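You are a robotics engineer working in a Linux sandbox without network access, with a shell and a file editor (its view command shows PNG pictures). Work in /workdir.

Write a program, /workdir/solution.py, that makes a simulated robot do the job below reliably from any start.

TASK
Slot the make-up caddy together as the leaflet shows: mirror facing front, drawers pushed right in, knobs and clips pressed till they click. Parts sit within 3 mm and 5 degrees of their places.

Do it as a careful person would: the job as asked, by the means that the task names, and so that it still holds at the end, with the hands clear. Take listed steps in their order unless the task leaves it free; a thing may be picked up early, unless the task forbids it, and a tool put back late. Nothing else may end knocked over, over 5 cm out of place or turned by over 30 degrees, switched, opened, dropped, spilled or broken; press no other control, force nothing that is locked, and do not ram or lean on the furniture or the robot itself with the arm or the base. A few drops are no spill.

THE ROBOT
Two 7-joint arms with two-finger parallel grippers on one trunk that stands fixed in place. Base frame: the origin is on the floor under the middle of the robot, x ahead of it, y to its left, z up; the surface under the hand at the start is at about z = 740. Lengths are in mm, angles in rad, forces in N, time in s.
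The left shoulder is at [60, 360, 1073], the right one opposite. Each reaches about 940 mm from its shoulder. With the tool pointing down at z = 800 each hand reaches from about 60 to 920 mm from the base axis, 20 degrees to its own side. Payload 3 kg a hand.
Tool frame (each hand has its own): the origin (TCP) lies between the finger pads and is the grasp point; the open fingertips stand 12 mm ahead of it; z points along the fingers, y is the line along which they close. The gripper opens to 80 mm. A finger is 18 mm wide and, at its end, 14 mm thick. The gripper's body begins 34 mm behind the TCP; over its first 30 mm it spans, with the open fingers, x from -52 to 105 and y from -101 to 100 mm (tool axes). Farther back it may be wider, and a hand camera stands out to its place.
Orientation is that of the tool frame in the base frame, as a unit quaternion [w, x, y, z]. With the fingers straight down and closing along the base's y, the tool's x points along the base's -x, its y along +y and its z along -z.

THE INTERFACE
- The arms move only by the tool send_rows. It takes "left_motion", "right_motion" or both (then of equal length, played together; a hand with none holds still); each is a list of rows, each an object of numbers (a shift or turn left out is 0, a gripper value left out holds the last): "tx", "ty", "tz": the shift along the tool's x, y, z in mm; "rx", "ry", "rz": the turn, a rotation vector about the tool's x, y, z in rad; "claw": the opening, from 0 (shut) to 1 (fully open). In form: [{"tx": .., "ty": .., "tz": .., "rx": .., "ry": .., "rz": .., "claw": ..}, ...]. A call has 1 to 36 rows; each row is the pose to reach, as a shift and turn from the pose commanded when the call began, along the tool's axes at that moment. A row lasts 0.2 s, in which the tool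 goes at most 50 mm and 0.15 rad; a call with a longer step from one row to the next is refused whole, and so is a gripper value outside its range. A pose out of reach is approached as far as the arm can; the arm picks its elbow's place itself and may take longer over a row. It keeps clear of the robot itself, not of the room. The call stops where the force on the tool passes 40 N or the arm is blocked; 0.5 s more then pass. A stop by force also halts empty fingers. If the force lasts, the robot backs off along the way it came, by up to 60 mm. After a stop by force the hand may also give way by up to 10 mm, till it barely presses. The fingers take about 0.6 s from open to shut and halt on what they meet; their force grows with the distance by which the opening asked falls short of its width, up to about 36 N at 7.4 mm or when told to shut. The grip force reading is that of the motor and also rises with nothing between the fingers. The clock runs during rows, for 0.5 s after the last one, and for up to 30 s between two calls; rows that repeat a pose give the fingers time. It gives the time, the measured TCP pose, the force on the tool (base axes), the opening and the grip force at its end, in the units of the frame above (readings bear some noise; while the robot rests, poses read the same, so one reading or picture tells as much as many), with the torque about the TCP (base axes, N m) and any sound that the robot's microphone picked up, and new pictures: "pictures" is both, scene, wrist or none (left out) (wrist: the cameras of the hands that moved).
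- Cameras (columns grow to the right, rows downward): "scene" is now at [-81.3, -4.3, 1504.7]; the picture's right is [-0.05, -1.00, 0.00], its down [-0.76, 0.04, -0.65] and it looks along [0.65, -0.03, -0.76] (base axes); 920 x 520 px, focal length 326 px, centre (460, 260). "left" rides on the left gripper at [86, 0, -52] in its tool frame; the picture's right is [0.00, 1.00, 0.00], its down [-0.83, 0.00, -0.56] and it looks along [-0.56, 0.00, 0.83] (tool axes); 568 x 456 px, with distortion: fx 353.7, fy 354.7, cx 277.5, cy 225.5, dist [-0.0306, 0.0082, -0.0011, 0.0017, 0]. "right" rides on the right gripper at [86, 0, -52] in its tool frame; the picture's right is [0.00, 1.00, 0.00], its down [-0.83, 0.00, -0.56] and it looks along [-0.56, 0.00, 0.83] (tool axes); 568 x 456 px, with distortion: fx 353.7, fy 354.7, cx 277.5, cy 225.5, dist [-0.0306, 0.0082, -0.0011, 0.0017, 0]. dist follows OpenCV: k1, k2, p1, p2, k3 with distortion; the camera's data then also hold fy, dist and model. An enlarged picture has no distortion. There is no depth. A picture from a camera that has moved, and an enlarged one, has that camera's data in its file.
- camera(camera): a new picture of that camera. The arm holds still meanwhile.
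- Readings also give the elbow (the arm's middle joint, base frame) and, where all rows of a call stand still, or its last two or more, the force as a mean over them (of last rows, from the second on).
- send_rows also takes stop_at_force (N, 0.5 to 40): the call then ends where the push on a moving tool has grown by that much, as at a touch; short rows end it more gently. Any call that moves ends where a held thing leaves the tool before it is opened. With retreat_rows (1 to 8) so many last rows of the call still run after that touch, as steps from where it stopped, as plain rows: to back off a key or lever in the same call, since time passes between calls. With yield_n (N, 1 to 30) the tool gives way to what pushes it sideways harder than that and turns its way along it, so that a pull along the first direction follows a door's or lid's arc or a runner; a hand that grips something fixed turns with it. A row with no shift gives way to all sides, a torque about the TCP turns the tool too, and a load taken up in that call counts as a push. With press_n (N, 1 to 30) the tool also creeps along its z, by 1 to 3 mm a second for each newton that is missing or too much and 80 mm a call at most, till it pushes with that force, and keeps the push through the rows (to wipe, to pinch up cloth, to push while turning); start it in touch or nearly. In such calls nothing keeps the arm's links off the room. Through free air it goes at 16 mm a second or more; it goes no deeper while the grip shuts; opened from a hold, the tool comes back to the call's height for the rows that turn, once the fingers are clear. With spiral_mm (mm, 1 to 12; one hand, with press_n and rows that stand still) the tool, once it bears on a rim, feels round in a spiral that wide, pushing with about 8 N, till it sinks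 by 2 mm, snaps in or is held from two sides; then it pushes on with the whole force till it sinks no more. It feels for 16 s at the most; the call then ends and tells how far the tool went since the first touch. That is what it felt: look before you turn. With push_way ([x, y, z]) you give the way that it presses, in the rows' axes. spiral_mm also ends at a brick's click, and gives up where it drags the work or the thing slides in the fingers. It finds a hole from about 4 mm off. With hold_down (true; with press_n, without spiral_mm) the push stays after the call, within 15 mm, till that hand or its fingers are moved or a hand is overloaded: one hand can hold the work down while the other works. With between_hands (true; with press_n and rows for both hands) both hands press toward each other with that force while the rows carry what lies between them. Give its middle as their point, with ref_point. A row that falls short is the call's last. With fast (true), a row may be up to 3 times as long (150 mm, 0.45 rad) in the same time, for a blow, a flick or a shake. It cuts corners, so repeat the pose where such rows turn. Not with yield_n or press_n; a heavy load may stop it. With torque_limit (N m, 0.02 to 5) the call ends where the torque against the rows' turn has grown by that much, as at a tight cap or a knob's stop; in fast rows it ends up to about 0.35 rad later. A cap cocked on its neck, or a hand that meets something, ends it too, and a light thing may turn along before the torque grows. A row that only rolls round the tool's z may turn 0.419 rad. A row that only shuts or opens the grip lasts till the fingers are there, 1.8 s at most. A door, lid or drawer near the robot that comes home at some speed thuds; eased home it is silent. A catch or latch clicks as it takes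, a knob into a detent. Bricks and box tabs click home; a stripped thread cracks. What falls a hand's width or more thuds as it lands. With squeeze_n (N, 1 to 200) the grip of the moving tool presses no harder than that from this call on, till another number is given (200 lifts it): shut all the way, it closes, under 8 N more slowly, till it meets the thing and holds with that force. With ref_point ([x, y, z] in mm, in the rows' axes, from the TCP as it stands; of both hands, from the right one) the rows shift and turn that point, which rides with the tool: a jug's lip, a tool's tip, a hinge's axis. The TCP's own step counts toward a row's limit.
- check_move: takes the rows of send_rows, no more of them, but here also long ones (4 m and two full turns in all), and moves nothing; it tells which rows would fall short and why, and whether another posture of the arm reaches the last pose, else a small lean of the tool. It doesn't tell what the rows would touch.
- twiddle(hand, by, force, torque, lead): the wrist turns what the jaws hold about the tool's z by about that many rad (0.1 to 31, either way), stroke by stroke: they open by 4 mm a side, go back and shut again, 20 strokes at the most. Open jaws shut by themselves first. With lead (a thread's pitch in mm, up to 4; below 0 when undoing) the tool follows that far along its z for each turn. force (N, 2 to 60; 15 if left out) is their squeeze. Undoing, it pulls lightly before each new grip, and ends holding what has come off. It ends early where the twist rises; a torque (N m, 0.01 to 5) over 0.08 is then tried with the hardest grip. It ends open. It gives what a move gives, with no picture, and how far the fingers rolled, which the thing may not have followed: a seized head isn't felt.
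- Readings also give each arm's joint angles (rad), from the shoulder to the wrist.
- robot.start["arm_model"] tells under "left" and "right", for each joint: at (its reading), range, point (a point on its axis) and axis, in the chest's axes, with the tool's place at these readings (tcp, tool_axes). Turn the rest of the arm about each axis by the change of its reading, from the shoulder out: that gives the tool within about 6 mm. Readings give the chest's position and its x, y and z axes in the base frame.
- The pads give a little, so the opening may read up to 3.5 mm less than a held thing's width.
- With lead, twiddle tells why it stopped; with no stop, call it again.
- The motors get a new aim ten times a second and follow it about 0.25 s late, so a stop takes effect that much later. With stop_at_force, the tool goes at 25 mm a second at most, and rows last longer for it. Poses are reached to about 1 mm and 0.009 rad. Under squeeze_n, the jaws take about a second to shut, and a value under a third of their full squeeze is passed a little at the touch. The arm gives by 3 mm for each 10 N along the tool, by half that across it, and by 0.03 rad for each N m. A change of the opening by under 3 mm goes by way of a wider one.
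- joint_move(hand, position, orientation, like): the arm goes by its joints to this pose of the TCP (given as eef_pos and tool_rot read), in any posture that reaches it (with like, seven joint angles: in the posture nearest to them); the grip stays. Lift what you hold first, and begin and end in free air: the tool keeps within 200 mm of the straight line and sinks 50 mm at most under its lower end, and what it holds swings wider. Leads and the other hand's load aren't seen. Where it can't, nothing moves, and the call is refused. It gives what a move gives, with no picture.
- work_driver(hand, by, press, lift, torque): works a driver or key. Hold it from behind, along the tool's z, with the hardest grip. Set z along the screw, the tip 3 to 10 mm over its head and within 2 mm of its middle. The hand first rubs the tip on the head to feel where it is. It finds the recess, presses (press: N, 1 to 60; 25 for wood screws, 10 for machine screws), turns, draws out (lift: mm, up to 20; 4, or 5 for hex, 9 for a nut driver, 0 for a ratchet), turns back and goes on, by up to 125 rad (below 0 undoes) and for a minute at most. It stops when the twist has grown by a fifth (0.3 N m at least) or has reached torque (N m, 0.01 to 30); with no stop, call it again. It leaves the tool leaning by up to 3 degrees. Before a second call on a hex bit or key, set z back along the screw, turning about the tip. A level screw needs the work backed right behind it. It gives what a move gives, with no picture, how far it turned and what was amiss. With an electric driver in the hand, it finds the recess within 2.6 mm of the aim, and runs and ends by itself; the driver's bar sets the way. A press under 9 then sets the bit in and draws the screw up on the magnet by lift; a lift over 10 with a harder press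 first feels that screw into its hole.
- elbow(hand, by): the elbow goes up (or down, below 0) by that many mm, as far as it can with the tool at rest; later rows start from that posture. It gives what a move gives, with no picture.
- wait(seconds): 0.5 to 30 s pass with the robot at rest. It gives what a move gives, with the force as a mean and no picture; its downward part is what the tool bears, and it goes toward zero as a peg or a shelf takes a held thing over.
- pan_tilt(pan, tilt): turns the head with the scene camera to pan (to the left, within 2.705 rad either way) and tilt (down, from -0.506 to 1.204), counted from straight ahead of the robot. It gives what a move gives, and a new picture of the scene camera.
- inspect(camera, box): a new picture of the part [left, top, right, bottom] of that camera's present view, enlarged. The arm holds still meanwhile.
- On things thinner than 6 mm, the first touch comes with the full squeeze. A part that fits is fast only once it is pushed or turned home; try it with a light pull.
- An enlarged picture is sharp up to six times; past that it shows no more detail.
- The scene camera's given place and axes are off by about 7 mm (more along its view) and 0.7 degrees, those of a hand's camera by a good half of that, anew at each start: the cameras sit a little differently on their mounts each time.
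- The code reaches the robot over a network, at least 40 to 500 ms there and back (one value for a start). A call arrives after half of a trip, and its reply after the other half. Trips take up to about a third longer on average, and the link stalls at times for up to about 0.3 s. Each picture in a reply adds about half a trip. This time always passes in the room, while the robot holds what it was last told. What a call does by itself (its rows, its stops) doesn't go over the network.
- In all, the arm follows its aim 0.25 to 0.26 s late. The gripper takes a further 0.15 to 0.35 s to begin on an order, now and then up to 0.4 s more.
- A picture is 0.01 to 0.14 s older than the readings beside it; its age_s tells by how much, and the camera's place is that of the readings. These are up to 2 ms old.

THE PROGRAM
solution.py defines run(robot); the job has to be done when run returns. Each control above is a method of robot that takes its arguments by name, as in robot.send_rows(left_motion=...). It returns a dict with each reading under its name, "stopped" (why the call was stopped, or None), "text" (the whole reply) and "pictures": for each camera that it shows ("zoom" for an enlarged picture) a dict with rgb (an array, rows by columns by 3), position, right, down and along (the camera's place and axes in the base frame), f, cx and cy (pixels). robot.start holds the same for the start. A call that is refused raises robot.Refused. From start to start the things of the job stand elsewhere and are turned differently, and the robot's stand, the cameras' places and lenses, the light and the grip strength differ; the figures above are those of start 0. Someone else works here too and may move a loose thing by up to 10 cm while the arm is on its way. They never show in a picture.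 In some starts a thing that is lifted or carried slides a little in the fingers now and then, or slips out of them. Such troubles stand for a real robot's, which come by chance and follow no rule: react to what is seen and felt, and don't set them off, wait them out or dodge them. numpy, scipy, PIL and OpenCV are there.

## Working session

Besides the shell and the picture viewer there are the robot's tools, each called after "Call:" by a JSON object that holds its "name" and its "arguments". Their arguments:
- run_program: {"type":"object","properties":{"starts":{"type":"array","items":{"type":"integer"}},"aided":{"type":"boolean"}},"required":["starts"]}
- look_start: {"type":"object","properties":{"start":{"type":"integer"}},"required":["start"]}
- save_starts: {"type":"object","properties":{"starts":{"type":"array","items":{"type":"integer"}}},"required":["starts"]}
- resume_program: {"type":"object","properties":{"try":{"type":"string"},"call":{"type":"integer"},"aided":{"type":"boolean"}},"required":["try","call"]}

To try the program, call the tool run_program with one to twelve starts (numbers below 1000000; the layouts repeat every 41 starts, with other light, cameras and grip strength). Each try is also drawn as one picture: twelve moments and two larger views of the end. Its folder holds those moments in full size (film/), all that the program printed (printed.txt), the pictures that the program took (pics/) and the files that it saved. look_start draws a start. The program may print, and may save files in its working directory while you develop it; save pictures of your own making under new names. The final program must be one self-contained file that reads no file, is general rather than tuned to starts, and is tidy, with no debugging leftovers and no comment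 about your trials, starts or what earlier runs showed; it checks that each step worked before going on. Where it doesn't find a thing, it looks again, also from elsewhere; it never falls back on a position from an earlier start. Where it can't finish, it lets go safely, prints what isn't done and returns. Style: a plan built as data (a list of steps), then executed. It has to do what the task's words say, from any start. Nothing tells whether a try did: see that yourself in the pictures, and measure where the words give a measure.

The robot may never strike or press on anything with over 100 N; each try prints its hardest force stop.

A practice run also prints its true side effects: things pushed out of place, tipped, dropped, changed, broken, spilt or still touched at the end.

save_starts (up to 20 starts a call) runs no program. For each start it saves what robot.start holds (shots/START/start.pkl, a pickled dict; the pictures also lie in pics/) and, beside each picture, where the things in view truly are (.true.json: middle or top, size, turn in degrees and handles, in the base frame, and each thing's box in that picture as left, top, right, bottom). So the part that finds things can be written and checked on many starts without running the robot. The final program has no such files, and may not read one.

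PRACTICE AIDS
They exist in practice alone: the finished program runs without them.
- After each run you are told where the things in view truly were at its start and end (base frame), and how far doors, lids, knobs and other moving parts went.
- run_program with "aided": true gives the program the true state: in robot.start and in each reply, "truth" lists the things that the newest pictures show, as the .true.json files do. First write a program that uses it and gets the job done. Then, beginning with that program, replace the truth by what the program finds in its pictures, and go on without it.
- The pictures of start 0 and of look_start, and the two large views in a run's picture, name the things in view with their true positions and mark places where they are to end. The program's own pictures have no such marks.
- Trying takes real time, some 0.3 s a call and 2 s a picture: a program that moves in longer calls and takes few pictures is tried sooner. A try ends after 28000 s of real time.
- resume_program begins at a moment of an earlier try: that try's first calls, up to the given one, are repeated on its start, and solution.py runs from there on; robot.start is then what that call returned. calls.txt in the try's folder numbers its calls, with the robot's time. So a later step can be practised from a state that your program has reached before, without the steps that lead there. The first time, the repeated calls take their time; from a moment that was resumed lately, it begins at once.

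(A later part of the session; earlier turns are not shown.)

View /workdir/runs/042_start111/film.png

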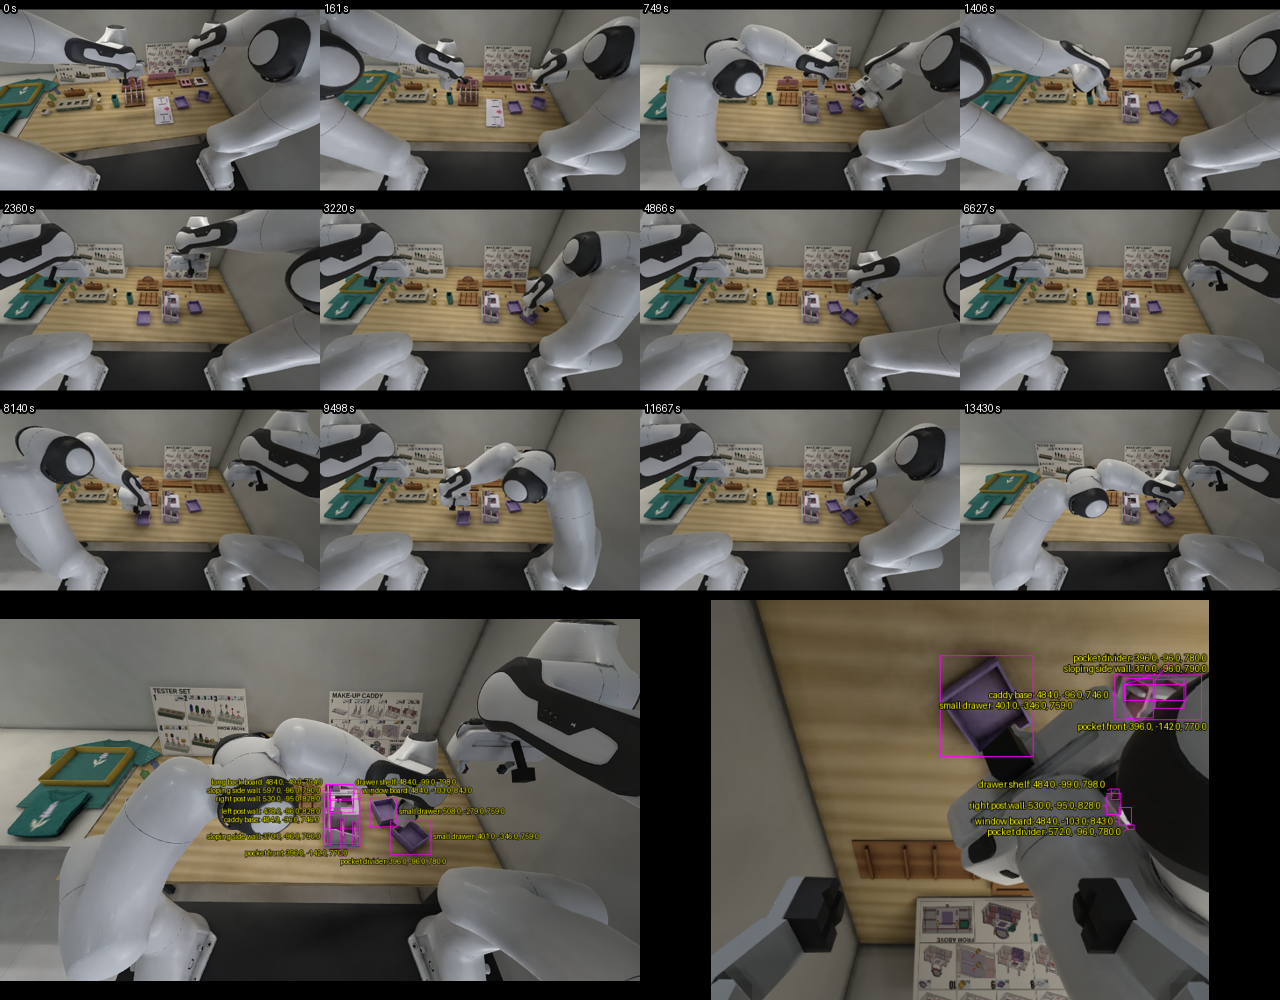

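View /tmp/ends_74.png

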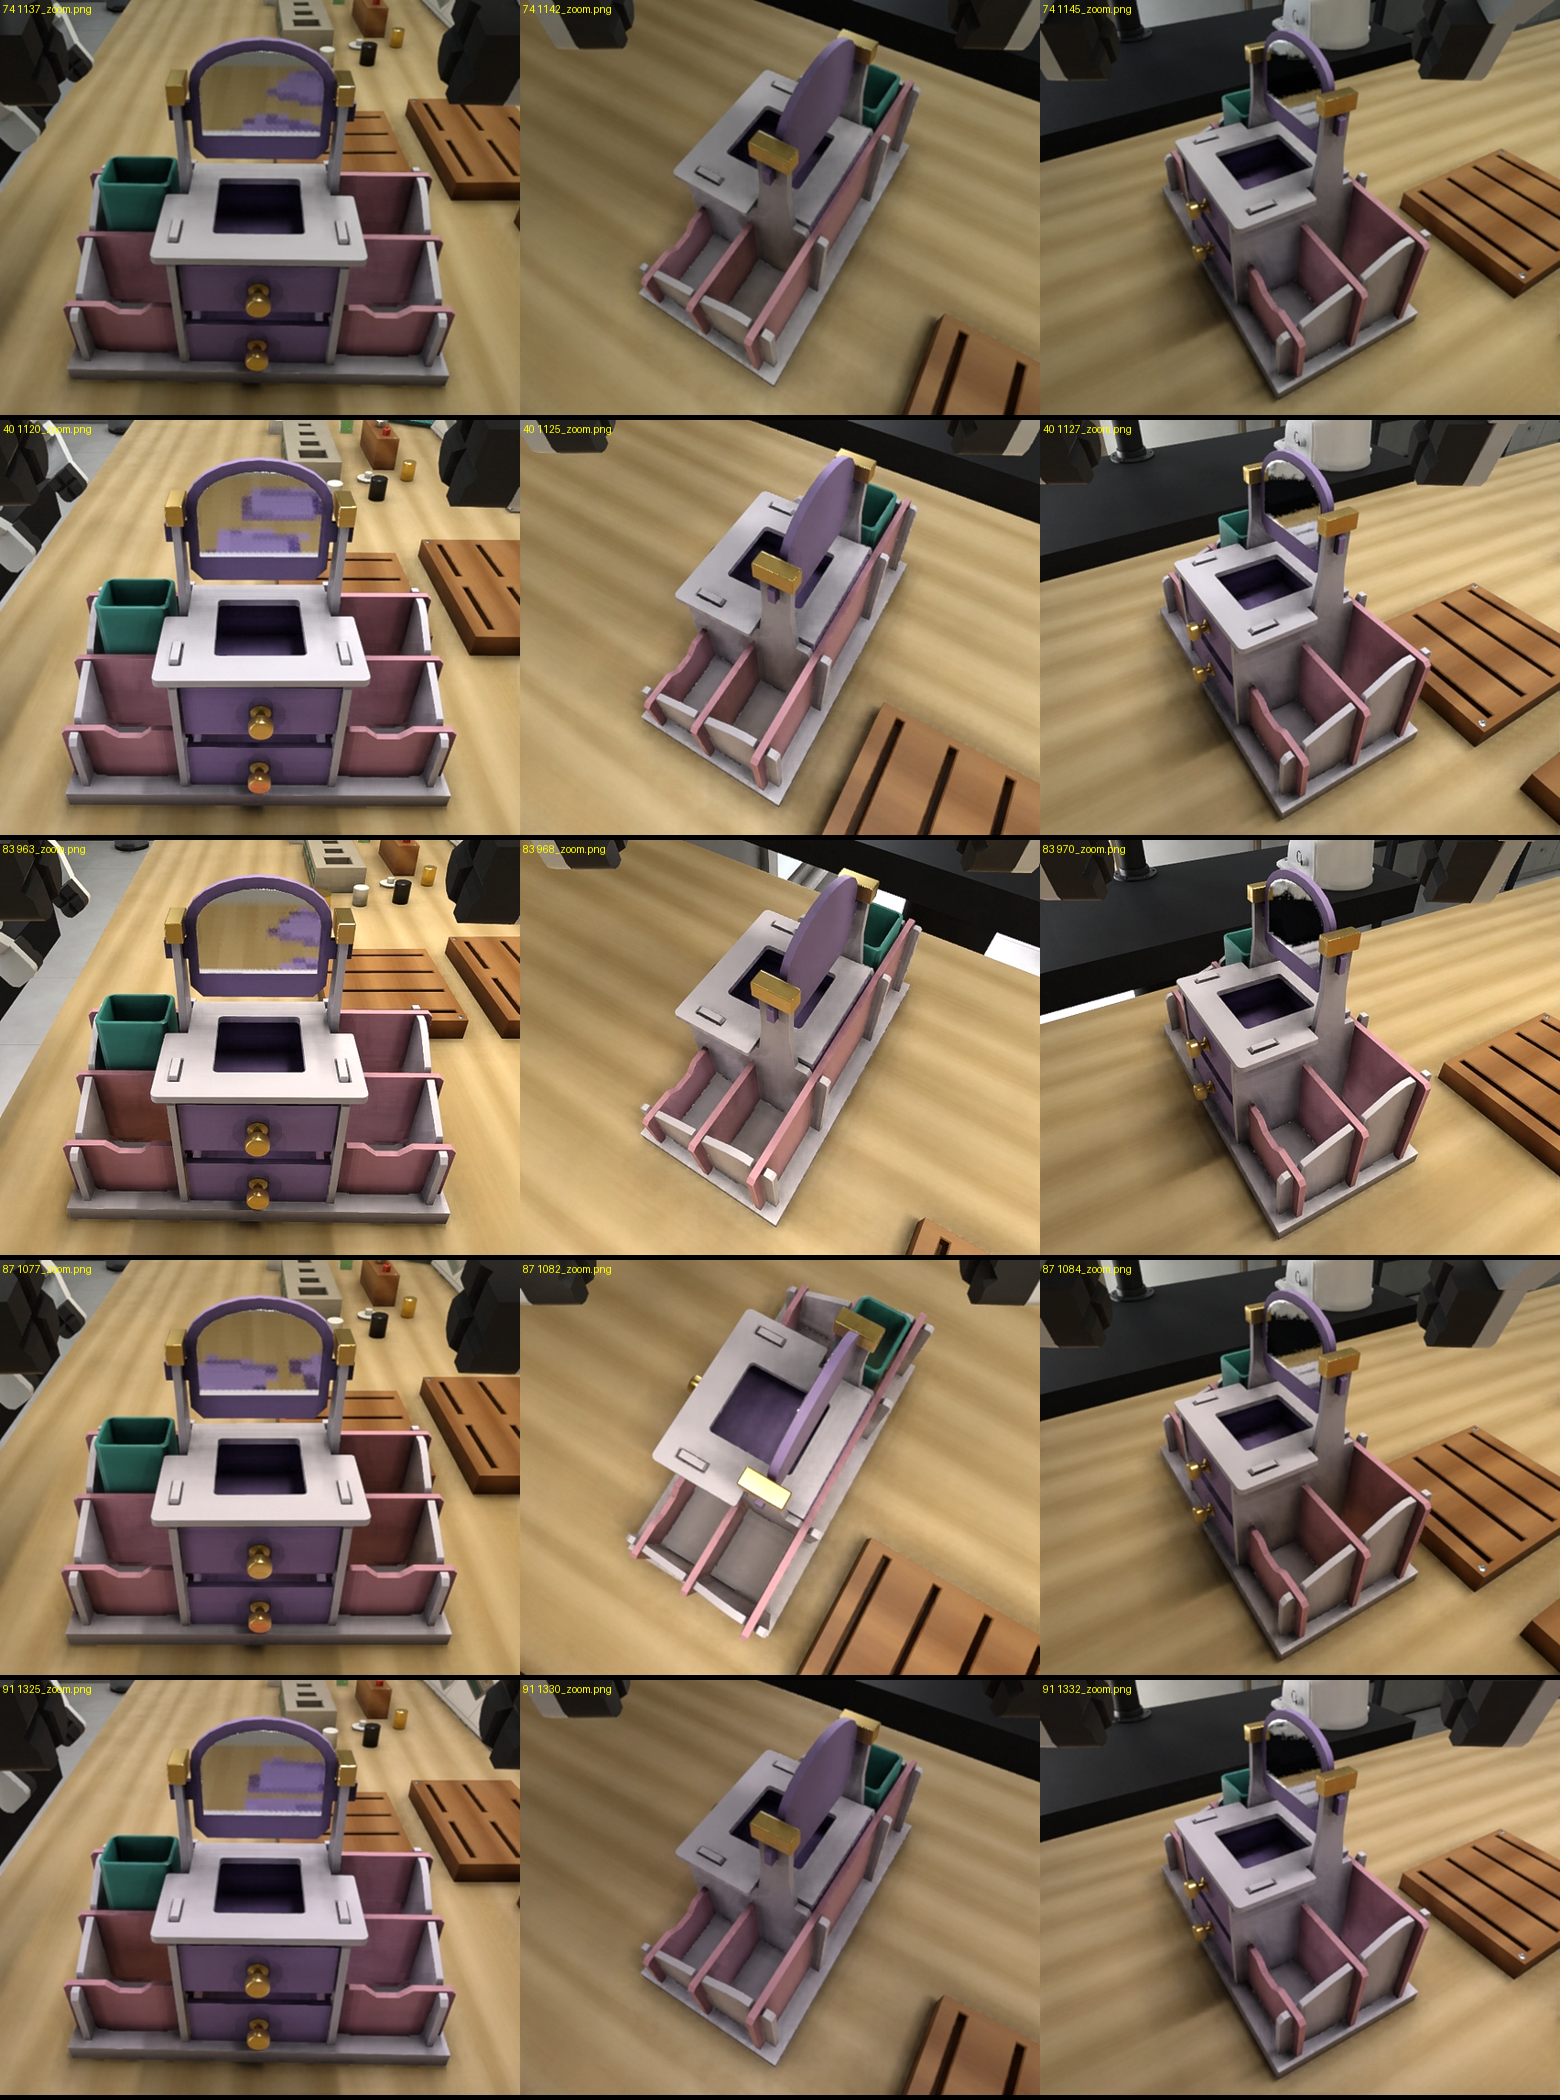

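View /tmp/ends_95.png

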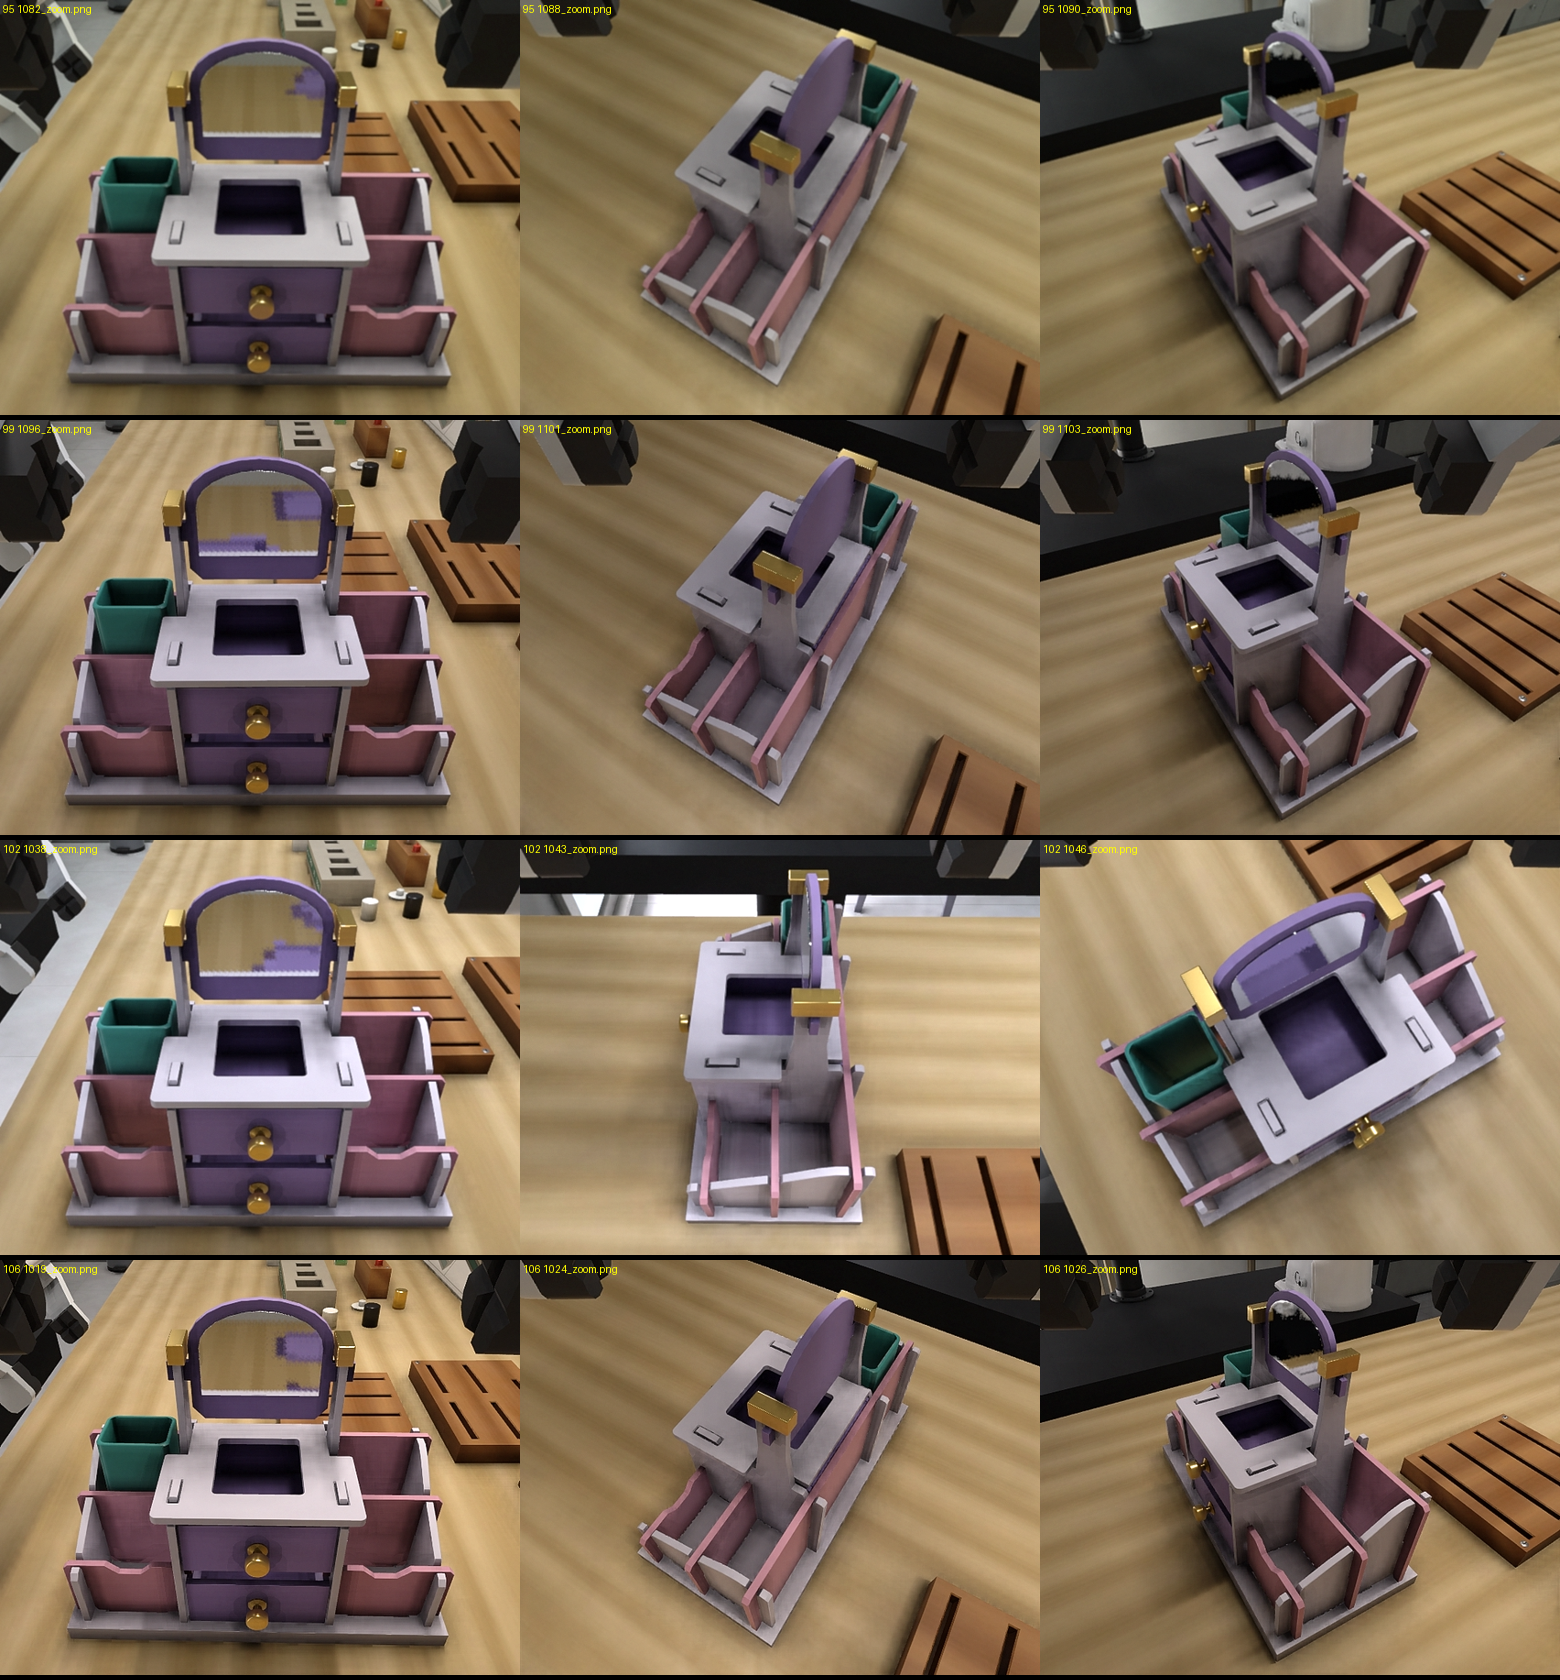

